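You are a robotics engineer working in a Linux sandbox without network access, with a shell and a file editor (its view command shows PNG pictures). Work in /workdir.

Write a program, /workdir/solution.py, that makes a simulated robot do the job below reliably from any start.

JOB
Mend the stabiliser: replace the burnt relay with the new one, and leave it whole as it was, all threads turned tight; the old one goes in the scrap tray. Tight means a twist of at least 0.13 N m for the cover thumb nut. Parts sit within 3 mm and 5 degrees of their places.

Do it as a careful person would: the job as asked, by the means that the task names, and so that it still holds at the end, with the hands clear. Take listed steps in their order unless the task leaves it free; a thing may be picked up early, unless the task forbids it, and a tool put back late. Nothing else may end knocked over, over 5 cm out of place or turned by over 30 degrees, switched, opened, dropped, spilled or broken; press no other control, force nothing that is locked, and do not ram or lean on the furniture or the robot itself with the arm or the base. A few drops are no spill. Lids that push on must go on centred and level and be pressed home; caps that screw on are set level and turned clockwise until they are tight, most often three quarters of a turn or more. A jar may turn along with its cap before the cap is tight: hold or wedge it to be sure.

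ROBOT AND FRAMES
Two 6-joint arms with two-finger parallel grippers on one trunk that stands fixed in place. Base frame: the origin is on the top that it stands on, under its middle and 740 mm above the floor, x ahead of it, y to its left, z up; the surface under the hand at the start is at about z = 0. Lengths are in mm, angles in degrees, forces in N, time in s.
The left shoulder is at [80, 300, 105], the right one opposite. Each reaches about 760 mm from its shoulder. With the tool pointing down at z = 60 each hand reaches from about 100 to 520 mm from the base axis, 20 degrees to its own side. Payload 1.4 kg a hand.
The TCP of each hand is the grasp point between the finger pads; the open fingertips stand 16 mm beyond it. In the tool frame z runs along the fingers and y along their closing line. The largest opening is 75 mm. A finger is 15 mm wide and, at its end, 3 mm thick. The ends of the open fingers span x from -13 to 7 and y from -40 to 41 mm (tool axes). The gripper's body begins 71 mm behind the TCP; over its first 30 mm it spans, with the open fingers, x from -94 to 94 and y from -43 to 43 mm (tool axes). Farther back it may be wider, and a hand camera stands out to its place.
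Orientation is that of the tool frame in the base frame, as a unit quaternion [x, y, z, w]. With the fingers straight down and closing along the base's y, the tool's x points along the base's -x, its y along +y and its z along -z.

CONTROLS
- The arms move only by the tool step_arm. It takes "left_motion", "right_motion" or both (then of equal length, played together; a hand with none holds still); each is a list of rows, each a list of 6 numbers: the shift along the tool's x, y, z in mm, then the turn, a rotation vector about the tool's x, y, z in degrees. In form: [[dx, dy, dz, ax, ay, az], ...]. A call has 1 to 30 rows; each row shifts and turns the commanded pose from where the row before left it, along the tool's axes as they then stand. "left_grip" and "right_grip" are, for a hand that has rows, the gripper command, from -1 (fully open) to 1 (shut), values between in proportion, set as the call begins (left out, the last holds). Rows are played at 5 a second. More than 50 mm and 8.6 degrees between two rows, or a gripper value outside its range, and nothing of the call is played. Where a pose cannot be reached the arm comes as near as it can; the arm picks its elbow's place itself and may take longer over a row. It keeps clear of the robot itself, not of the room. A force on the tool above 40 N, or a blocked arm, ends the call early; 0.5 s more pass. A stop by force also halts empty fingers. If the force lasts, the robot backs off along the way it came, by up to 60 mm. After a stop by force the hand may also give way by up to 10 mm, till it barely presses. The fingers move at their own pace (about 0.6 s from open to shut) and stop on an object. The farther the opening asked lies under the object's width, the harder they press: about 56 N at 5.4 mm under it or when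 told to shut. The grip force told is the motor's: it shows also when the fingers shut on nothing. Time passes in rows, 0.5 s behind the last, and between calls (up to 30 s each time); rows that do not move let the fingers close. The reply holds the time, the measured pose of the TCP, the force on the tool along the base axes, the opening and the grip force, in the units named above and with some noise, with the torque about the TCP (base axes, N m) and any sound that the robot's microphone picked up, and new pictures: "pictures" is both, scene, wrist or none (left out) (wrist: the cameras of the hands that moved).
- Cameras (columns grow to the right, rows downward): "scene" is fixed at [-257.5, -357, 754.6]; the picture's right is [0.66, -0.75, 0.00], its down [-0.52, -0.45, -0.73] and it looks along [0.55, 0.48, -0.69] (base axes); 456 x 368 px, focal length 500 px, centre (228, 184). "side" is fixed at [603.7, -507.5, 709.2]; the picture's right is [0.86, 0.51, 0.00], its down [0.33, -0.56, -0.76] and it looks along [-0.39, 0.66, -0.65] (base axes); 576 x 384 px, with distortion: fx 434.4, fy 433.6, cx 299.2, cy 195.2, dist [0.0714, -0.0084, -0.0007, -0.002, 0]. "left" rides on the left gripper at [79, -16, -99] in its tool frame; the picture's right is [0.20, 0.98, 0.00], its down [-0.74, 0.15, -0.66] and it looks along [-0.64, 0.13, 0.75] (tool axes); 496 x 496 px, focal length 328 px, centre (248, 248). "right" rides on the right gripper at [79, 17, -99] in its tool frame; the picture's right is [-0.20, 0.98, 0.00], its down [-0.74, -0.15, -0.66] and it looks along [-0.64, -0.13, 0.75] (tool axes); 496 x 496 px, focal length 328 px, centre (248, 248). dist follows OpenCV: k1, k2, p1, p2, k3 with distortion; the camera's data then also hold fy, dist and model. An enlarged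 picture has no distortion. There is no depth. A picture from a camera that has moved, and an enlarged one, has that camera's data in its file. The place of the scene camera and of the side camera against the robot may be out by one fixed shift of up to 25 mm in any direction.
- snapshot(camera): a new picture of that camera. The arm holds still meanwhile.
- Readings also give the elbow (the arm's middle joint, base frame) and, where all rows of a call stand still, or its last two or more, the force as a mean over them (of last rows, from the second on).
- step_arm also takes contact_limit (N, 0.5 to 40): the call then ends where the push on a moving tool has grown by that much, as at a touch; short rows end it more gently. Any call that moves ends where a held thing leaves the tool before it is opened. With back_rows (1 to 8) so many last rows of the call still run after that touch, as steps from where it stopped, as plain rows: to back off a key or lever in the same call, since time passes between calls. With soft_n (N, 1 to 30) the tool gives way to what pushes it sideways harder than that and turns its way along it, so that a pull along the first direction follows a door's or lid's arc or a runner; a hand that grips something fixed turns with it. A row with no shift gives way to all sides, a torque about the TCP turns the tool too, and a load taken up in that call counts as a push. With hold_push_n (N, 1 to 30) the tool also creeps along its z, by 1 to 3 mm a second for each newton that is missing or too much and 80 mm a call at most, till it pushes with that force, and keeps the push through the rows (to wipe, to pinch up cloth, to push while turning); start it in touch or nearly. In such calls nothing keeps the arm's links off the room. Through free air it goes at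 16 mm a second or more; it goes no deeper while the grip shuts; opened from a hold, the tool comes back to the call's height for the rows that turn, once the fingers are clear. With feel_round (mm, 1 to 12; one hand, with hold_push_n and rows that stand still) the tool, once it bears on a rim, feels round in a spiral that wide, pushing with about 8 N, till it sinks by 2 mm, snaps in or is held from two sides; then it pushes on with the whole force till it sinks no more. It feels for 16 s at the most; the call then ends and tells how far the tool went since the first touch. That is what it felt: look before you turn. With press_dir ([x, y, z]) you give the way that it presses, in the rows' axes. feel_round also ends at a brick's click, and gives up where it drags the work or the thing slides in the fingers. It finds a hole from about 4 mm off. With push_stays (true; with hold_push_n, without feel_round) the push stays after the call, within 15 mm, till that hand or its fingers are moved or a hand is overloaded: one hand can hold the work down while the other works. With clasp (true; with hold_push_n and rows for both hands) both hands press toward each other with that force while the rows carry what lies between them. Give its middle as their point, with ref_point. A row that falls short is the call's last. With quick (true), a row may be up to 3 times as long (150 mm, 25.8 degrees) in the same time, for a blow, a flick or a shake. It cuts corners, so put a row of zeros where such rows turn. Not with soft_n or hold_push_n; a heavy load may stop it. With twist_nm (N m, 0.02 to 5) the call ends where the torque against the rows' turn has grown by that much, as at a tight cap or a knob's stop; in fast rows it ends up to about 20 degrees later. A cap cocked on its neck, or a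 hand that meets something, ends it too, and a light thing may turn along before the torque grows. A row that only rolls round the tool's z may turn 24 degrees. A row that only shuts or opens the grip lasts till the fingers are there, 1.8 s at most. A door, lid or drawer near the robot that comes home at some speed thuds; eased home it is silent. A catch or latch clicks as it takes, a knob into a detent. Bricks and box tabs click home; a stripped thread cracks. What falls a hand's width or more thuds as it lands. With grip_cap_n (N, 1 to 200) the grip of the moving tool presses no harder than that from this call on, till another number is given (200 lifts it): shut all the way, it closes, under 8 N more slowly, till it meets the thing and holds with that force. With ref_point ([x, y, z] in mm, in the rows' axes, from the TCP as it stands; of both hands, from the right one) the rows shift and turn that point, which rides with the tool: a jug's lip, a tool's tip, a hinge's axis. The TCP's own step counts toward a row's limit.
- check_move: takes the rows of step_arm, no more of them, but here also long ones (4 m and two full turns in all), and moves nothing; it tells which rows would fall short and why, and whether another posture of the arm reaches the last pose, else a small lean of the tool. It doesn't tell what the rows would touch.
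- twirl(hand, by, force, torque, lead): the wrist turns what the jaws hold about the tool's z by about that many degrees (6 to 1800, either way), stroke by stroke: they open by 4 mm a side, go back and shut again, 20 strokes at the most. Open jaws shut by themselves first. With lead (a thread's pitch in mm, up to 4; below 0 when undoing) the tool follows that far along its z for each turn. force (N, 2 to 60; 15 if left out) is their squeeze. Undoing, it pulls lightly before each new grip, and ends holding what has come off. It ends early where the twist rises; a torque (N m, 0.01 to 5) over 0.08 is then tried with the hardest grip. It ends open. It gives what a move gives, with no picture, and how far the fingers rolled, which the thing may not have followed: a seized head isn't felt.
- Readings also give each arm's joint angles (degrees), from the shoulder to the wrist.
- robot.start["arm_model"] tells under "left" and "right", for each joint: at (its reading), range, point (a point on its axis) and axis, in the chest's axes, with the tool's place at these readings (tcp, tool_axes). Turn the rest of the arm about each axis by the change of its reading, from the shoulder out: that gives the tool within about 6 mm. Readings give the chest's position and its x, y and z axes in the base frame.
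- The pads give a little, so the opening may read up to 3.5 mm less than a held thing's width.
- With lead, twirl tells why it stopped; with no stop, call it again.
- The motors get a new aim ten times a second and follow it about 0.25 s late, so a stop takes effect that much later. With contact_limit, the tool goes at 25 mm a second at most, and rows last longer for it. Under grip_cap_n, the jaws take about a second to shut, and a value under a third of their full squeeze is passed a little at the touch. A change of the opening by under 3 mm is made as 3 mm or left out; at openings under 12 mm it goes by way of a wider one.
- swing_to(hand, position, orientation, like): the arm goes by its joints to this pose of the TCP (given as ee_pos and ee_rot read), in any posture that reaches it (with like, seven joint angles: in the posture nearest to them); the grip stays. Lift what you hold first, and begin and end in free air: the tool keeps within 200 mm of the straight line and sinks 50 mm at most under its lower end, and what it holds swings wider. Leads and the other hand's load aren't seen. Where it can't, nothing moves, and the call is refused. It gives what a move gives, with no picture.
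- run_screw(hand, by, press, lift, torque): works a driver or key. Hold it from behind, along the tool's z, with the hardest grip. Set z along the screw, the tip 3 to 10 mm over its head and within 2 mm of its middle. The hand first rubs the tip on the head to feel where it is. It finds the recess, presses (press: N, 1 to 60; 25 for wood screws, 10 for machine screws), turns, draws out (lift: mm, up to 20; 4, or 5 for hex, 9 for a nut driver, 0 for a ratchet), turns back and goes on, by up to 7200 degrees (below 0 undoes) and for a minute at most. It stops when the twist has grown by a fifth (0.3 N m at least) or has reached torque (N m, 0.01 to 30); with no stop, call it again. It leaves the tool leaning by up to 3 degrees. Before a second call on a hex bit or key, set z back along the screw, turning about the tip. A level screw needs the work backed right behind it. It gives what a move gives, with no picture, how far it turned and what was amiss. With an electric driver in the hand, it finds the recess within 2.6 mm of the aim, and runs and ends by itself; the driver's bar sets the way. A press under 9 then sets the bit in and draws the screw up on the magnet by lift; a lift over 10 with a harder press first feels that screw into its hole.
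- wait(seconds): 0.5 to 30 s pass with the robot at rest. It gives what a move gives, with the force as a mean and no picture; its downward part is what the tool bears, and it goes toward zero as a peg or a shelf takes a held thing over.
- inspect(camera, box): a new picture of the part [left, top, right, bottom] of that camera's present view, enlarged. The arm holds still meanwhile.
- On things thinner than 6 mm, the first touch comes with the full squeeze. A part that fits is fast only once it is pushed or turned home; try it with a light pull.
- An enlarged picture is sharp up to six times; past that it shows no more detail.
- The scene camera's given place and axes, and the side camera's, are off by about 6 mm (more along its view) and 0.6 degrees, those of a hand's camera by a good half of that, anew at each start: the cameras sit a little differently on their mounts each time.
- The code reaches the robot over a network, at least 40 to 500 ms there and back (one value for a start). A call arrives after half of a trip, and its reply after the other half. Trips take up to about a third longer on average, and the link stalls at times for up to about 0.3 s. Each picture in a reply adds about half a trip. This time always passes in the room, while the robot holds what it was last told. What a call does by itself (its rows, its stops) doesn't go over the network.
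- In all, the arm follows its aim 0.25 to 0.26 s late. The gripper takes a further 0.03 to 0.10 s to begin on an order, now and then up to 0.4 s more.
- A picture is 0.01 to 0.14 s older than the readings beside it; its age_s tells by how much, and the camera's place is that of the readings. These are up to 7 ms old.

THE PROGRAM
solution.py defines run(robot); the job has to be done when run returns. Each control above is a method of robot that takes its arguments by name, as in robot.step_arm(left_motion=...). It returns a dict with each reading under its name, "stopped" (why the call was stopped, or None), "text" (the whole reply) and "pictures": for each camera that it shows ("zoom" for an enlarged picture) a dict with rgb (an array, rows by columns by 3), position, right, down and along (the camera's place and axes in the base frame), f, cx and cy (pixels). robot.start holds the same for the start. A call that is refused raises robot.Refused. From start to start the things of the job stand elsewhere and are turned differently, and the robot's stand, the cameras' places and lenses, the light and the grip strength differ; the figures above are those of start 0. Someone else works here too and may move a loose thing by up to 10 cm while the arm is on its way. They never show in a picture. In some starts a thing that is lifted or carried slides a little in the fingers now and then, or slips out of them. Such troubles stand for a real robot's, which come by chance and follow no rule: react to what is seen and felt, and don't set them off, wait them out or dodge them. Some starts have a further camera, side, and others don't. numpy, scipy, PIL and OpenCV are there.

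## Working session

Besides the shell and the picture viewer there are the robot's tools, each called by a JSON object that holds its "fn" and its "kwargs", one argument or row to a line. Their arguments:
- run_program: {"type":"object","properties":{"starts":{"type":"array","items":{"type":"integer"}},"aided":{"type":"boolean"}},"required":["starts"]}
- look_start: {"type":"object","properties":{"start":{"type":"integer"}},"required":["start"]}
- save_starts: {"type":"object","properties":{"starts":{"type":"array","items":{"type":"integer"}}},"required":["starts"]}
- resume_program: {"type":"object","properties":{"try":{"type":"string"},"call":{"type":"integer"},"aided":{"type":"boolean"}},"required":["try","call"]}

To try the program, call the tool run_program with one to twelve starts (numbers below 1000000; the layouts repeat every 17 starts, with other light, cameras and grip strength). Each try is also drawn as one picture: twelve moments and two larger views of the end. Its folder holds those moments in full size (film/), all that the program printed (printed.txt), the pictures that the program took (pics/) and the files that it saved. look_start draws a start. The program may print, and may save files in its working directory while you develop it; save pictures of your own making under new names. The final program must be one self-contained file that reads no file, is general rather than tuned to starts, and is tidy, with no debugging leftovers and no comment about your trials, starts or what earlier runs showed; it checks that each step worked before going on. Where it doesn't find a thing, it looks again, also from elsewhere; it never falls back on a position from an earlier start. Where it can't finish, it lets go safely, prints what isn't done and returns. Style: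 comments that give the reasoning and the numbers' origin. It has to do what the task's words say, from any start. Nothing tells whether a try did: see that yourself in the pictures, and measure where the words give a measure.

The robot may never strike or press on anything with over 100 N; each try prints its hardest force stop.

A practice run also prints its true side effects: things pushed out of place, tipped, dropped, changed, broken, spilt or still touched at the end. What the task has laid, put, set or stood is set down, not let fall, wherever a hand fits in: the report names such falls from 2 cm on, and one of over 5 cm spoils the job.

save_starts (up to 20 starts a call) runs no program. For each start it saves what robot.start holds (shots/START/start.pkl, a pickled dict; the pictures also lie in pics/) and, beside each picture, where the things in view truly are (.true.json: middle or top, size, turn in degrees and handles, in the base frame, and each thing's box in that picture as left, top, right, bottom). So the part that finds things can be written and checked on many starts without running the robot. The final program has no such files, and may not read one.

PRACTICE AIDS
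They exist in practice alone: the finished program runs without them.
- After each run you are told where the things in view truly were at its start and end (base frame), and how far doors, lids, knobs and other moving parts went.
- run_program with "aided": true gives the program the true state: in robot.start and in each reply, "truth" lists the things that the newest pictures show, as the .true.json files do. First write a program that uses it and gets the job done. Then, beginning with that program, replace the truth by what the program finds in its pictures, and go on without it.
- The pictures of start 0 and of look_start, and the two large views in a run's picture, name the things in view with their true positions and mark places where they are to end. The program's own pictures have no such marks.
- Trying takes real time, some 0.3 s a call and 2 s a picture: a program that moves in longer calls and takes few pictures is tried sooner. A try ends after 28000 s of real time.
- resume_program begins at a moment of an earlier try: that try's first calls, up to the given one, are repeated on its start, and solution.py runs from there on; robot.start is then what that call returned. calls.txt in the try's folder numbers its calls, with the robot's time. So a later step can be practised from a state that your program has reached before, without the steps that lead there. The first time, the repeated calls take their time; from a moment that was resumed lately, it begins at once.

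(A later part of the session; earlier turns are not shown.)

```bash
cd /workdir && cat src/h_hands.py
```

```text
# ---------------------------------------------------------------- handling

def relay_grasps():
    """A relay is taken by either pair of faces, from its top or at any slant. Best is a grasp whose
    TCP is 5 mm short of the axis, 29 mm up the case: the fingertips then stay off the table when it
    lies. The others are for cramped places, and cost a fee."""
    yaw, slant, kind = grid(range(0, 360, 90), range(-180, 180, 10), range(4))
    height, short, fee = np.array([(29, 5, 0), (16, 5, 2), (26, 13, 2), (26, 22, 4)], float)[kind.astype(int)].T
    return tool_pose(vector(z=height), yaw, slant) @ shift(z=-short), fee


def nut_grasps():
    """A nut is taken across its rim, best with the fingertips 3 mm over its underside. One that has
    fallen over is taken at a slant, if need be by the very tips or their corners."""
    slant, kind = grid(range(-180, 180, 5), range(4))
    across, short, fee = np.array([(0, 10.5, 0), (0, 13.5, 1), (3, 15, 2), (-3, 15, 2)])[kind.astype(int)].T
    return tool_pose(8.5 * EZ, 0, slant) @ shift(across, 0, -short), fee


# Grasps are poses of the tool in the thing's own axes. The wrist can't point straight down at the
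# height to which the cover has to be lifted, so its handle is taken at a slant.
GRASPS = {"cover": (tool_pose(146 * EZ, *grid((-90, 90), range(0, 51, 5))), 0),
          **dict.fromkeys(NUTS, nut_grasps()),
          **dict.fromkeys(("new relay", "burnt relay"), relay_grasps())}
# Heights of a part over its place: where it is clear of everything, where it first meets what it
# fits into, and below which it must have gone in.
HEIGHTS = {"cover": (125, 27, 3), **dict.fromkeys(NUTS, (32, 11, 8)),
           **dict.fromkeys(("new relay", "burnt relay"), (50, 14, 8.5))}
# How hard a part is pushed into each thing: pins need up to 10 N, and the holder is light.
PUSH = {"chassis": 12, "cover": 5, "holder": 4}
# A part goes in from about 1.2 mm off, and the aim may err by 3. So where it doesn't go in, it is
# aimed again, and then on two rings around that aim, from side to side.
SEARCH = np.vstack([np.zeros((2, 3)), 1.6 * bearing(np.arange(6) * 180 + np.arange(6) // 2 * 60),
                    3.1 * bearing(np.arange(12) * 150)])


class Hands(Eyes):
    """Picks things up, sets them down and puts them into each other."""

    def hold(self, arm, name, grasp):
        arm.held, arm.grasp = name, grasp
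        arm.load = carry_balls(inv(grasp), balls_of(BOXES[name], 25 if name == "cover" else 8))
        self.room.take(name)
        self.carried.add(name)

    def let_go(self, arm):
        name = arm.held
        self.room.put(name, self.home(name) if name in self.fitted else arm.T @ inv(arm.grasp))
        arm.empty()
        arm.rest(3, grip=GRIPS[name][1])

    def check_hold(self, arm):
        """Finds how the thing sits in the fingers now. The pads fix its middle and its faces, but
        it can slide and turn between them."""
        name = arm.held
        view = self.close_up(arm, name, arm.T @ inv(arm.grasp), 3)
        A = np.kron(np.eye(2), arm.grasp[:3, :3])
        A[:3, 3:] = np.cross(place(arm.grasp), A[:3, :3].T).T * np.pi / 180
        best = None
        for mm, degrees in (1, 1.2), (4, 7), (12, 20):
            if mm < 12 or best.merit < 0.45:
                spread = A @ np.diag([mm, 0.5, mm, 0.6, degrees, 0.6]) ** 2 @ A.T
                fit = fit_edges([view], SHAPES[name], view.tool @ inv(arm.grasp), spread, mm > 1)
                best = fit if best is None or fit.merit > best.merit + 0.12 else best
        if best.merit > 0.45:
            self.hold(arm, name, inv(best.T) @ view.tool)

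    def pick(self, arm, name, grasp):
        """Comes down on the thing, looks at it from there and shuts the jaws on it."""
        self.park(self.other(arm))
        arm.go(arm.nearest(shift(z=40) @ self.room[name] @ grasp), grip=GRIPS[name][1])
        T = self.confirm(arm, name) @ grasp
        arm.move(shift(z=30) @ T, tries=1)
        arm.move(shift(z=13) @ T, tries=1)
        if arm.lower(T, 1.5, 6) > 4:
            raise Lost(name, "was in the fingers' way")
        T = self.confirm(arm, name, 1.0, 1.0) @ grasp
        arm.rest(3, grip=0, grip_cap_n=200)
        if abs(arm.opening - GRIPS[name][0]) > 3:
            raise Lost(name, f"isn't between the jaws, which read {arm.opening:.0f} mm")
        # The jaws have centred it and squared it up.
        self.hold(arm, name, grasp @ screw(unscrew(inv(T) @ arm.T) * [1, 0, 1, 0, 1, 0]))

    def lift(self, arm, by=40.0):
        """Straight up. With a load it goes in stages, each of which steers it back over its place."""
        start = arm.T
        for z in [z for z in (8, 16, 26, 40, 60, 90) if z < by - 5 and arm.held] + [by]:
            arm.move(shift(z=z) @ start, tries=1, mm=10)
            # The first stage may go into winding the joints up. No part weighs as much as 10 N.
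            if arm.held and z > 8 and arm.force[2] < -10 and arm.T[2, 3] < start[2, 3] + z / 4:
                name = arm.held
                arm.lean(-z * EZ)
                self.let_go(arm)
                raise Lost(name, "is caught on something")

    def carry_over(self, arm, goal, height):
        self.park(self.other(arm))
        arm.go(arm.nearest(shift(z=height) @ goal @ arm.grasp), 0.7)
        self.check_hold(arm)

    def set_down(self, arm, goal):
        """Lowers what the hand holds to the pose goal until it rests, and lets go."""
        name = arm.held
        self.carry_over(arm, goal, 40)
        arm.move(shift(z=12) @ goal @ arm.grasp, tries=1)
        if arm.lower(goal @ arm.grasp, -5, 4, 3) > 8:
            raise Stuck(f"something is in the way of the {name}")
        self.let_go(arm)
        self.room.put(name, settled(name, goal, self.room[name]))
        self.lift(arm)

    def insert(self, arm, base, local):
        """Lowers what the hand holds into its place local on the thing base, and returns that
        pose as the hand's camera sees it."""
        name = arm.held
        clear, rim, inside = HEIGHTS[name]
        self.carry_over(arm, self.room[base] @ local, clear)
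        goal = self.confirm(arm, base) @ local
        for k, offset in enumerate(SEARCH):
            arm.move(shift(z=rim + 14) @ pose(offset) @ goal @ arm.grasp, mm=10)
            self.check_hold(arm)
            goal = self.confirm(arm, base, *(3, 3) if k else (1, 1)) @ local
            if arm.lower(pose(offset) @ goal @ arm.grasp, inside, PUSH[base], rim) <= inside:
                return goal
        raise Stuck(f"the {name} doesn't go in")

    # -- choosing grasps and places

    def costs(self, arm, name, places, grasps):
        """What speaks against each grasp of the thing at each of these places."""
        tools = places[:, None] @ grasps
        usable = abs(tools[..., 2, 1]) < (0.3 if "relay" in name else 0.55)
        usable &= tools[..., 2, 2] < (-0.6 if name in NUTS else -0.3)
        cost = np.full(usable.shape, np.inf)
        cost[usable] = arm.cost(tools[usable], GRIPS[name][1], (name,))
        # Nothing may stand between the thing and the open fingers either, as a stud might.
        usable = np.isfinite(cost)
        shut = carry_balls(tools[usable], arm.hand(GRIPS[name][0] + 3))
        cost[usable] += np.where(self.room.gap(shut, (name, "table")) > 0, 0, np.inf)
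        return cost

    def rests(self, name, step):
        """Free places on the table for the thing, and how much each is in the way of other work.
        The cover has few places to go to, so the other things leave one of them free."""
        stance = stances(name)[0]
        radius = norm(carry(stance, corners(*BOXES[name][0]))[:, :2], axis=1).max()
        x, y = grid(np.arange(100, 501, step), np.arange(-500, 501, step))
        space = self.room.gap(np.c_[x, y, np.full((len(x), 2), (20, radius))][:, None], (name, "table"))
        if name != "cover" and "cover" in self.fitted:
            space = np.minimum(space, norm(vector(x, y) - self.spared, axis=1) - radius - size("cover"))
        free = space > 25
        places = shift(x[free], y[free])[:, None] @ spin(z=np.arange(0, 360, 20)) @ stance
        return places.reshape(-1, 4, 4), np.repeat(np.maximum(size(name) / 2 + 75 - space[free], 0) / 25, 18)

    def put_aside(self, arm):
        """Sets what the hand holds on the table, or the new relay in its holder."""
        name = arm.held
        rests, cramped = self.rests(name, 50)
        ways, falls, ends = layings(name)
        places = (rests[:, None] @ ways).reshape(-1, 4, 4)
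        cost = np.add.outer(cramped, falls / 4 + 10 * (ends > 0)).ravel()
        if name == "new relay":
            places, cost = np.concatenate([places, self.stands()]), np.r_[cost, np.full(24, -1)]
        cost += self.costs(arm, name, places, arm.grasp[None])[:, 0]
        cost += norm(arm.solve(places @ arm.grasp)[0] - arm.q, axis=1) / 100
        if not np.isfinite(cost.min()):
            raise Stuck(f"there is no place for the {name}")
        self.leave(arm, places[cost.argmin()])

    def leave(self, arm, goal):
        """Leaves what the hand holds at that pose, and sees how it has come to rest."""
        name = arm.held
        if name == "new relay" and goal[2, 2] > 0.99:
            self.stand_up(arm, inv(self.room["holder"]) @ goal)
        else:
            self.set_down(arm, goal)
        if "relay" in name or goal[2, 2] < 0.99:
            self.examine(name, arm)
        else:
            self.confirm(arm, name)

    def cost_table(self, name, places, wanted):
        """The costs by place, arm and grasp, for the grasps that are wanted of each arm."""
        cost = np.full((len(places),) + wanted.shape, np.inf)
        for k, arm in enumerate(self.arms):
            cost[:, k, wanted[k]] = self.costs(arm, name, places, GRASPS[name][0][wanted[k]])
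        return cost

    def next_move(self, name, toll):
        """The arm and grasp that the thing is to be taken with, and where it then has to be set
        down to be taken anew (None if it needn't). toll(arm, grasps) tells what speaks against
        holding it so in the end. The plan is made backward from there: the new relay may be stood
        in its holder, twice if need be, and before that anything may be turned on the table. There
        a hand turns a thing by 80 degrees at most, so a nut on its head goes by way of its rim."""
        grasps, fees = GRASPS[name]
        ahead = np.array([toll(arm, grasps) for arm in self.arms]) + fees
        every = np.ones(ahead.shape, bool)
        alike = self.room[name] @ spin(z=np.arange(0, 360, 10 if name in NUTS else 360))
        takes = self.cost_table(name, alike, every)
        here, stops = takes.min(0), np.zeros(ahead.shape + (4, 4))

        def stop_at(places, cost, wanted):
            through = self.cost_table(name, places, wanted) + fees + cost[:, None, None] + 3
            better = through.min(0, initial=np.inf) < ahead
            if better.any():
                stops[better], ahead[better] = places[through.argmin(0)[better]], through.min(0)[better]

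        def onward(places):
            return (self.cost_table(name, places, np.isfinite(ahead)) + ahead).min((1, 2))

        if name == "new relay":
            # Its key is read while it stands in the holder, so it has to have been there.
            for unread in self.room[name][2, 2] < 0.99, False:
                if unread or (here + ahead).min() > 15:
                    cost = onward(self.stands())
                    ahead += np.inf if unread else 0
                    stop_at(self.stands(), cost, every)
        (rests, cramped), (ways, falls, ends) = self.rests(name, 100), layings(name)
        detour = cramped / 2 + norm(place(rests) - place(self.room[name]), axis=1) / 150
        for end in np.unique(ends):
            if (here + ahead).min() > 15:
                rest = onward(rests @ ways[end]) + detour
                good, wanted = np.isfinite(rest), np.isfinite(here) | (end < ends[-1])
                for way, fall in zip(ways[ends == end], falls[ends == end]):
                    if fall < 1 or (here + ahead).min() > 25:
                        stop_at(rests[good] @ way, rest[good] + fall / 4, wanted)
        k, g = np.unravel_index((here + ahead).argmin(), here.shape)
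        if not np.isfinite(here + ahead)[k, g]:
            raise Lost(name, "lies where no hand can take it")
        self.room.put(name, alike[takes[:, k, g].argmin()])
        return self.arms[k], grasps[g], stops[k, g] if stops[k, g].any() else None

    def hindrance(self, name, places):
        """What speaks against the best grasp of the thing at each of these places."""
        grasps, fees = GRASPS[name]
        return np.min([self.costs(arm, name, places, grasps) + fees for arm in self.arms], (0, 2))

    def pushes(self, name):
        """Ways to push a lying relay over the table, by its top or its sides: their cost, the arm,
        the hand's pose with the fingertips 17 mm behind that face, and the relay's shift."""
        T = self.room[name]
        axis, side, balls = unit(T[:3, 2] * [1, 1, 0]), unit(np.cross(T[:3, 2], EZ)), balls_of(BOXES[name], 8)
        for back, half in (axis, RELAY_TOP / 2), (side, 17.5), (-side, 17.5):
            tip = middle(name, T) + (half + 17) * back - 5 * EZ
            tools = tool_pose(tip, *grid(range(0, 360, 15), range(0, 41, 8), range(-180, 180, 15))) @ shift(z=-16)
            # The fingertips' front or either side has to lie square to the face.
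            tools = tools[abs(wrap(heading(tools[:, :3, 1]) - heading(back), 90)) < 12]
            starts = [arm.cost(tools, 0) for arm in self.arms]
            for way in bearing(heading(-back) + np.array([0, 12, -12])):
                for run in range(15, 121, 15):
                    end = pose(run * way) @ T
                    inland = 60 < end[0, 3] < 560 and abs(end[1, 3]) < 560
                    if not inland or self.room.gap(carry_balls(end, balls), (name, "table")) < -3:
                        break
                    there = self.hindrance(name, end[None])[0] + run / 100
                    for arm, start in zip(self.arms, starts):
                        for k in np.argsort(start)[:min(10, np.isfinite(start).sum())] if there < 9 else ():
                            along = pose(np.outer(np.linspace(0, run + 12, 5), way)) @ tools[k]
                            yield there + start[k] + arm.cost(along, 0, (name,)).max(), arm, tools[k], run * way

    def push_free(self, name):
        """Where a relay lies too cramped to be taken well, shut fingers push it into the open."""
        T = self.room[name]
        if "relay" not in name or abs(T[2, 2]) > 0.1 or middle(name, T)[2] > 20:
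            return
        now = self.hindrance(name, T[None])[0]
        cost, *plan = min(self.pushes(name) if now > 9 else (), key=lambda plan: plan[0], default=(np.inf,))
        if cost >= now + 3:
            return
        arm, tool, way = plan
        self.park(self.other(arm))
        arm.go(arm.nearest(shift(z=40) @ tool), grip=0)
        tool = self.confirm(arm, name) @ inv(T) @ tool
        arm.move(shift(z=30) @ tool, tries=1)
        if arm.lower(tool, 1.5, 6) > 4:
            raise Lost(name, "was in the fingers' way")
        arm.move(pose(way + 12 * unit(way)) @ tool, tries=2, mm=8)
        self.put(name, pose(way) @ self.room[name])
        arm.move(pose(way) @ tool, tries=1)
        self.lift(arm)
        self.study(name, arm)

    def fetch(self, name, toll):
        """Returns the arm that holds the thing, free of everything, in a grasp that toll allows."""
        for _ in range(6):
            self.push_free(name)
            arm, grasp, stop = self.next_move(name, toll)
            self.pick(arm, name, grasp)
            self.fitted.discard(name)
            within = self.room.gap(arm.bulk_now()[4], ("table", "holder")) < 0
            self.lift(arm, max(40, within * HEIGHTS[name][0]))
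            if stop is None:
                return arm
            self.leave(arm, stop)
        raise Stuck(f"the {name} can't be got into the right grasp")

    def empty_hands(self):
        for arm in self.arms:
            if arm.held:
                self.put_aside(arm)

    def examine(self, name, first=None):
        if name == "new relay" and self.room[name][2, 2] > 0.99:
            self.read_key(name, first)
        else:
            self.study(name, first)

    def stand_up(self, arm, local):
        name, goal = arm.held, self.insert(arm, "holder", local)
        arm.lower(goal @ arm.grasp, -3, 4, 3)
        self.let_go(arm)
        self.room.put(name, settled(name, self.room["holder"] @ local, self.room[name]))
        self.lift(arm)

    def retreat(self):
        """Takes the hands out of the work and parks them. They keep what they have lifted."""
        for arm in sorted(self.arms, key=lambda arm: not arm.held):
            arm.ease()
            if arm.held in self.fitted:
                self.let_go(arm)
            elif not arm.held and arm.opening > 3:
                arm.rest(3, grip=max(arm.opening + 10, 38))
        for arm in self.arms:
            if arm.gap(arm.q) < 20:
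                self.lift(arm, HEIGHTS[arm.held][0] if arm.held else 40)
        self.park_both(self.arms[0])
```

```bash
cd /workdir && cat src/g_eyes.py
```

```text
# ----------------------------------------------------------- finding things

def settled(name, old, new):
    """The resting pose old, slid and turned on its level top as near to the pose new as it gets."""
    before, after = middle(name, old), middle(name, new)
    return shift(*after[:2]) @ spin(z=rotvec(new @ inv(old))[2]) @ shift(*-before[:2]) @ old


def on_table(name, T):
    """The table is 1300 mm wide and begins 65 mm behind the origin."""
    x, y, _ = middle(name, T)
    return min(x + 65, 650 - abs(y)) > size(name) / 3


class Eyes:
    """Keeps track of where everything is. places holds where the parts belong in the stabiliser's
    frame, and fitted names those that are there."""

    def __init__(self, robot):
        self.room = Room()
        # The robot's mast leans back from a round foot on the origin.
        self.room.put("foot", np.eye(4), [((-47, -25, 0), (47, 25, 50)), ((-25, -47, 0), (25, 47, 50)),
                                          ((-38, -38, 0), (38, 38, 50)), ((-34, -34, 0), (34, 34, 120))])
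        self.room.put("mast", shift(z=90) @ spin(y=-23), [((-24, -24, 0), (24, 24, 600))])
        body = Room()
        body.things.update(self.room.things)
        self.arms = [Arm(robot, side, self.room, body) for side in ("left", "right")]
        self.cameras = [Camera(robot, name) for name in ("scene", "side") if name in robot.start["pictures"]]
        self.places = {"cover": np.eye(4), "burnt relay": SEAT}
        self.places.update({nut: pose(stud + COVER_TOP * EZ) for nut, stud in zip(NUTS, STUDS)})
        self.fitted, self.carried, self.lost, self.sought = set(self.places), set(), set(), set()
        self.surveyed, self.spared = False, np.zeros(3)
        for arm in self.arms:
            self.room.put(arm.side, pose(arm.base), [((-38, -38, 0), (45, 38, 135)), ((-36, -100, 0), (36, 100, 3))])

    def other(self, arm):
        return self.arms[arm is self.arms[0]]

    def park(self, arm, *stance):
        goal = arm.parking(*stance)
        if abs(goal - arm.q).max() > 5:
            arm.go(goal)

    def park_both(self, first):
        """Where one arm bars the other's way, it has to go first."""
        try:
            self.park(first)
        except Stuck:
            self.park(self.other(first))
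            self.park(first)
        self.park(self.other(first))

    def home(self, name):
        return self.room["chassis"] @ self.places[name]

    def stands(self):
        return self.room["holder"] @ STAND @ spin(z=np.arange(0, 360, 15))

    def put(self, name, T):
        """Notes a thing's place. The stabiliser takes its parts with it."""
        if name == "cover" and name in self.room and T[:3, 0] @ self.room[name][:3, 0] < 0:
            # The cover looks the same from both sides, but it is to go back as it was.
            T = T @ spin(z=180)
        if name == "cover" and name in self.fitted:
            name, T = "chassis", T @ inv(self.places[name])
        self.room.put(name, T)
        if name == "chassis":
            for part in self.fitted:
                self.room.put(part, self.home(part))

    def outside(self):
        """What shows of the stabiliser."""
        return "cover" if "cover" in self.fitted else "chassis"

    # -- fitting shapes

    def fit(self, view, name, T, own):
        """Fits a thing that is expected at T; own says how far off it may be, in base axes."""
        nuts = [i for i, nut in enumerate(NUTS) if nut in self.fitted]
        skip = ("chassis", *self.fitted) if name in self.fitted and "relay" not in name else (name,)
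        skip = {*skip} - {"cover"} | {name}

        def shape(eye):
            edges = cover_shape(eye, nuts) if name == "cover" else SHAPES[name](eye)
            return edges[self.room.in_sight(carry(T, edges[:, :3]), place(view.T), skip, view.camera)]

        return fit_edges([view], shape, T, seen_from(view, T, *view.camera.doubt, own))

    def close_up(self, camera, name, T, mm):
        """A picture of the thing. Enlarged to under 0.2 mm a pixel, it would show the knurls and
        bevels that the shapes leave out."""
        return camera.look(middle(name, T), max(50, size(name) + 3 * mm + camera.doubt[0]))

    def confirm(self, camera, name, mm=3.0, degrees=3.0):
        """Corrects the place of a thing at rest, and returns its pose as this camera sees it."""
        guess = self.room[name]
        fit = self.fit(self.close_up(camera, name, guess, mm), name, guess, [mm, mm, 0.3, 0.3, 0.3, degrees])
        # A thing that has slid along one of its sides still fits by half, so such a fit is believed
        # only once the thing has been looked for all over.
        if fit.merit > (0.45 if name in self.sought else 0.58):
            self.put(name, settled(name, guess, fit.T))
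            return fit.T
        if fit.count < (30 if fit.quality > 0.3 else 15):
            # Too little of it shows to tell anything new.
            return guess
        raise Lost(name, "doesn't show in its place")

    def visit(self, target, distance, elevation=(45, 85), azimuth=(-180, 180), skip=(), first=None):
        """Takes an empty hand to where it sees the target, the nearer one if it can, and returns it."""
        for arm in sorted(self.arms, key=lambda arm: (arm is not first, norm(target - arm.base))):
            postures = arm.viewpoints(target, distance, elevation, azimuth, skip=(*skip, "arms"))
            if len(postures) and not arm.held:
                if not self.other(arm).held:
                    self.park(self.other(arm))
                arm.go(postures[0], grip=75)
                return arm
        return None

    def study(self, name, first=None, azimuth=(-180, 180)):
        """Has a close look at a thing, and returns the camera that it was had with."""
        target, distance = middle(name, self.room[name]) + 15 * EZ, np.array([130, 220]) + size(name) / 2
        skip = ("chassis", *self.fitted) if name == self.outside() else (name,)
        # From straight above, a nut looks much the same either way up.
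        elevation = (40, 65) if name in NUTS else (45, 85)
        camera = self.visit(target, distance, elevation, azimuth, skip, first) or self.cameras[0]
        T = self.room[name]
        if name not in ("chassis", "holder", *self.fitted) and not ("relay" in name and T[2, 2] > 0.99):
            # From afar, a loose thing's ends and sides are easily taken for each other.
            old = self.fit(self.close_up(camera, name, T, 5), name, T, [5, 5, 0.5, 0.5, 0.5, 5])
            fit, T = self.identify(camera, name, vector(*target[:2], max(lowest(name, T), 0)), [T])
            if fit.merit > 0.5 and (fit.evidence > old.evidence or old.merit < 0.7):
                self.put(name, T)
        self.confirm(camera, name, 5, 5)
        return camera

    def read_key(self, name, first=None):
        """A relay's outline is the same whichever way its key faces. Only the white marks on its
        top tell, which are bluer than amber, brown or black."""
        x, y = grid(np.arange(-15.5, 16), np.arange(-15.5, 16))
        white = np.any([(x > low[0]) & (y > low[1]) & (x < high[0]) & (y < high[1]) for low, high in MARKS[name]], 0)
        for azimuth in (-180, 180), (-180, 0), (0, 180):
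            camera = self.study(name, first, azimuth)
            view, guesses = self.close_up(camera, name, self.room[name], 0), self.room[name] @ spin(z=[0, 90, 180, 270])
            uv = view.project(carry(guesses, vector(x, y, RELAY_TOP)))
            match = np.array([np.corrcoef(blue, white)[0, 1] for blue in view.colour(uv)[..., 2]])
            if view.shows(uv).all() and match.max() > np.sort(match)[-2] + 0.15:
                self.put(name, guesses[match.argmax()])
                return
        raise Stuck(f"the key of the {name} can't be made out")

    # -- searching

    def likely_spots(self, view, name, near=None):
        """Places where a thing of this colour could rest, the likeliest first. A thing that fell or
        was moved is seldom more than 120 mm from the place near."""
        for other in (*NUTS, "new relay", "burnt relay"):
            if other in self.room:
                view.hide(carry(self.room[other], corners(*BOXES[other][0])))
        x, y = np.meshgrid(np.arange(-60, 640, 4.0), np.arange(-640, 641, 4.0), indexing="ij")
        tops = self.room.top(vector(x, y).reshape(-1, 3))
        if name == "cover" and name in self.fitted:
            tops[:, 2] = COVER_BOX[0][2]
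        points = tops + middle(name, stances(name)[0]) * (1.5 if name in ("cover", "chassis") else 1)
        uv = view.project(points)
        shown = view.shows(uv)
        shown[shown] = self.room.in_sight(points[shown], place(view.T), looker=view.camera)
        if shown.sum() < 100:
            return np.zeros((0, 3))
        colour = np.log(view.colour(uv.reshape(x.shape + (2,))).reshape(-1, 3) + 12)
        red, green, blue = (colour - np.median(colour[shown], 0)).T
        usual, scatter = TINTS[name]
        off = (vector(red - green, blue - green, (red + green + blue) / 3) - usual) / scatter
        like = ndimage.gaussian_filter((shown * np.exp(-0.5 * (off ** 2).sum(1))).reshape(x.shape), size(name) / 12)
        peak = ((like == ndimage.maximum_filter(like, int(size(name) / 2))) & (like > 0.06)).ravel()
        spots, like = tops[peak], like.ravel()[peak]
        if near is not None:
            like = like / (1 + (norm((spots - near)[:, :2], axis=1) / 120) ** 4)
        return spots[np.argsort(-like)][:3]

    def identify(self, camera, name, spot, last=()):
        """The best fit of a thing in any of its stances around the spot, and the pose that it then
        rests in. The search misses now and then, so a poor one is made again around its best.
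        last holds poses near which a thing that was carried may also have come to lean."""
        mm, tried = 4 + size(name) / 7, []
        view = self.close_up(camera, name, pose(spot) @ stances(name)[0], mm)
        for _ in range(3):
            guesses = pose(spot) @ spin(z=rng.uniform(-10, 10)) @ stances(name)
            if name == "new relay" and "holder" in self.room and norm(spot - place(self.room["holder"])) < 50:
                guesses = np.concatenate([guesses, self.stands()[:6:2]])
            tried += [(self.fit(view, name, T, [mm, mm, 0.5, 0.5, 0.5, 9]), T) for T in guesses]
            tried.sort(key=lambda pair: -pair[0].evidence)
            guess = settled(name, tried[0][1], tried[0][0].T)
            fit = self.fit(view, name, guess, [3, 3, 0.5, 0.5, 0.5, 3])
            if fit.merit > (0.85 if name in NUTS else 0.7) and fit.count > 2 * size(name):
                return fit, settled(name, guess, fit.T)
            spot = vector(*(middle(name, guess)[:2] + rng.normal(size=2) * mm / 2), spot[2])
        if len(last) and name in self.carried - self.fitted:
            free = self.tumbled(view, name, [guess, *last] + [near.T for near, _ in tried[2:11:3]])
            if free.merit > 0.66 and free.evidence > 1.3 * fit.evidence:
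                # A nut is too small for its size to tell its distance; it rests on what is under it.
                sight = place(free.T) - place(view.T)
                return free, pose((name in NUTS) * sight * (spot[2] - lowest(name, free.T)) / sight[2]) @ free.T
        return fit, settled(name, guess, fit.T)

    def tumbled(self, view, name, guesses):
        """The best fit of a thing that has fallen and may lean on others at any slant. Poses are
        drawn around the guesses, and then ever nearer around those that fit best."""
        centre, fits = pose(middle(name, np.eye(4))), [Fit(T) for T in guesses]
        for scale in 1.0, 0.8, 0.5, 0.25:
            spread = scale * np.repeat([8 + size(name) / 8, 14], 3)
            steps = centre @ screw(rng.normal(size=(32, 6)) * spread) @ inv(centre)
            fits += [self.fit(view, name, fits[k % len(fits)].T @ step, spread / 2) for k, step in enumerate(steps)]
            fits = sorted(fits, key=lambda fit: -fit.evidence)[:5]
        return self.fit(view, name, fits[0].T, [2] * 6)

    def lookouts(self, near=None):
        """The fixed cameras, then the hands: around the place near, and then over the whole table.
        Until the tall things have been found, the hands only turn inward where they are parked."""
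        yield from self.cameras
        if not self.surveyed:
            for arm in self.arms:
                for yaw, tilt in (-30, 22), (-25, 50):
                    self.park(arm, yaw, tilt)
                    yield arm
                self.park(arm)
            return
        targets = vector(*grid((330, 100), (230, 0, -230, 450, -450)))
        sides = [(-180, 180)] * len(targets)
        if near is not None:
            targets = [near * [1, 1, 0]] * 3 + sorted(targets, key=lambda p: norm(p - near))
            sides = [(-180, -60), (60, 180), (-60, 60)] + sides
        for target, side in zip(targets, sides):
            arm = self.visit(self.room.top(target[None])[0] + 20 * EZ, (240, 380), (55, 88), side)
            if arm:
                yield arm

    def sightings(self, name):
        """Fits of the thing and the poses that it then rests in, from more and more places."""
        parts = ["chassis", *self.fitted] if name == self.outside() else [name]
        known = {part: self.room.things[part] for part in parts if part in self.room}
        near, last = None, ()
        if name in known:
            near = middle(name, self.room[name])
            last = shift(z=np.linspace(0, middle(name, stances(name)[0])[2] - near[2], 4)) @ self.room[name]
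        for camera in self.lookouts(near):
            # Where the thing was must not hide it; but the arms still keep clear of that place.
            for part in known:
                self.room.take(part)
            spots = self.likely_spots(camera.look(), name, near)
            fits = (self.identify(camera, name, spot, last) for spot in spots)
            found = next(((fit, T) for fit, T in fits if fit.merit > 0.6 and on_table(name, T)), None)
            self.room.things.update(known)
            if found:
                yield found
        raise Stuck(f"the {name} can't be found")

    def find(self, name):
        """Searches until a close look bears a sighting out, and returns the camera of that look."""
        things = dict(self.room.things)
        for _, T in self.sightings(name):
            self.put(name, T)
            try:
                return self.study(name)
            except Lost:
                self.room.things = dict(things)

    def find_again(self, name):
        """A fitted part has either been moved with the stabiliser or has come out of it, and a
        loose one may have dropped back into its place. A nut can be told from its twin only if
        the stabiliser's place is sure."""
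        self.sought.add(name)
        if name in ("chassis", *self.fitted, *NUTS):
            camera = self.find(self.outside())
        if name in ("chassis", *self.fitted):
            if name in ("chassis", "cover"):
                return
            home = self.home(name)
            if self.fit(self.close_up(camera, name, home, 2), name, home, [1, 1, 1, 1, 1, 2]).merit > 0.45:
                return
            self.fitted.discard(name)
            self.carried.add(name)
        self.find(name)
        if name in self.places and name != "cover" and self.room[name][2, 2] > 0.99:
            if (abs(place(inv(self.home(name)) @ self.room[name])) < [3, 3, 12]).all():
                self.fitted.add(name)

    def find_leaflet(self, views):
        """Tries every place from which the leaflet would face the robot for light paper inside its
        border and none outside. 22 mm to either side allow for the cameras' errors."""
        x, y, yaw = grid(np.arange(240, 640, 14), np.arange(-420, 421, 14), np.arange(-48, 49, 6))
        poses = shift(x, y) @ spin(z=yaw) @ LEAFLET_LEAN
        border, score = leaflet_shape(None)[::5], np.zeros(len(poses))
        for view in views:
            light = np.log(ndimage.grey_closing(view.rgb.mean(2), 9) + 12)
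            rings = []
            for way in (22, 8, -22, -45):
                uv = view.project(carry(poses, border[:, :3] + way * border[:, 6:9]))
                u, v = np.clip(uv, 0, [view.w - 1, view.h - 1]).astype(int).transpose(2, 0, 1)
                rings.append(np.where(view.shows(uv), light[v, u], np.nan))
            step = np.fmax(*rings[:2]) - np.fmax(*rings[2:])
            front = carry(inv(poses), place(view.T))[:, 2] > 0
            score += front * np.nansum(np.clip((step - 0.1) / 0.4, -1, 1), 1)
        return poses[score.argmax()]

    def put_leaflet(self, T, margin):
        """The board, and the prop behind it."""
        side, top = LEAFLET[0] / 2 + margin, LEAFLET[1] + margin
        self.room.put("leaflet", T, [((-side, -margin, -30), (side, top, margin)), ((-side, 60, -170), (side, 200, 0))])

    # -- getting to know the room

    def calibrate_arms(self):
        """Shows each hand's camera the closed stabiliser from seven very different postures."""
        sights = []
        for arm in self.arms:
            visited, good, arm.doubt = [], 0, (8.0, 2.5)
            while good < 7:
                if len(visited) - good > 3:
                    raise Lost("cover", "doesn't show in its place")
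                S = self.room["chassis"]
                postures = arm.viewpoints(place(S) + 110 * EZ, (170, 270) if good else (230, 330), (30, 88),
                                          skip=("chassis", *self.fitted))
                if not len(postures):
                    raise Stuck(f"the {arm.side} hand gets no sight of the stabiliser")
                if visited:
                    novelty = norm((postures[:, None] - visited) * [1, 1, 1, 1, 1, 0.6], axis=2).min(1)
                    postures = postures[np.argsort(-novelty)[len(postures) // 8:]]
                arm.go(postures[0])
                visited.append(arm.q)
                view, mm = arm.look(), 1 if sights else 15
                fit = self.fit(view, "cover", S, [mm, mm, 0, 0, 0, 1 if sights else 3])
                if fit.merit > 0.6:
                    sights.append((arm, view, fit))
                    S, misses = calibrate(sights, S)
                    self.put("chassis", S)
                    arm.doubt, good = (4.0, 1.0), good + 1
            arm.doubt = (1.0, 0.25)
            self.park(arm)
        if np.median(misses) > 1.5:
            raise Lost("cover", "moved while it was being measured")

    def survey(self):
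        """Finds the tall things roughly, and then sets all cameras right by the stabiliser."""
        # No loose thing is higher than a lying relay.
        self.room.table = 35.0
        for arm in self.arms:
            for height in (150, 120, 180):
                arm.move(arm.facing(arm.base + [200, arm.mirror * 60, height]), tries=1)
                if arm.find_mount():
                    break
            self.park(arm)
        # No hand can go for a close look yet, so it takes a quarter of the evidence of a full view.
        self.put("cover", next(T for fit, T in self.sightings("cover") if fit.evidence > 35))
        self.put_leaflet(self.find_leaflet([camera.look() for camera in self.lookouts()]), 35)
        self.calibrate_arms()
        S = self.room["chassis"]
        for camera in self.cameras:
            fit = self.fit(self.close_up(camera, "cover", S, 5), "cover", S, np.zeros(6))
            if fit.merit > 0.6:
                camera.error, camera.doubt = S @ inv(fit.T) @ camera.error, (2.0, 0.2)
        views = [camera.look() for camera in self.lookouts()]
        leaflet = self.find_leaflet(views)
        fit = fit_edges(views, leaflet_shape, leaflet, seen_from(views[0], leaflet, 1, 0.1, [15, 15, 0, 0, 0, 4]))
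        self.put_leaflet(*(fit.T, 6) if fit.merit > 0.35 else (leaflet, 25))
        self.surveyed = True

    def find_parts(self):
        names = ("holder", "tray", "new relay")
        for name in names:
            if name not in self.room:
                self.put(name, next(self.sightings(name))[1])
        for name in names:
            self.study(name)
        self.room.table = 0.0
```

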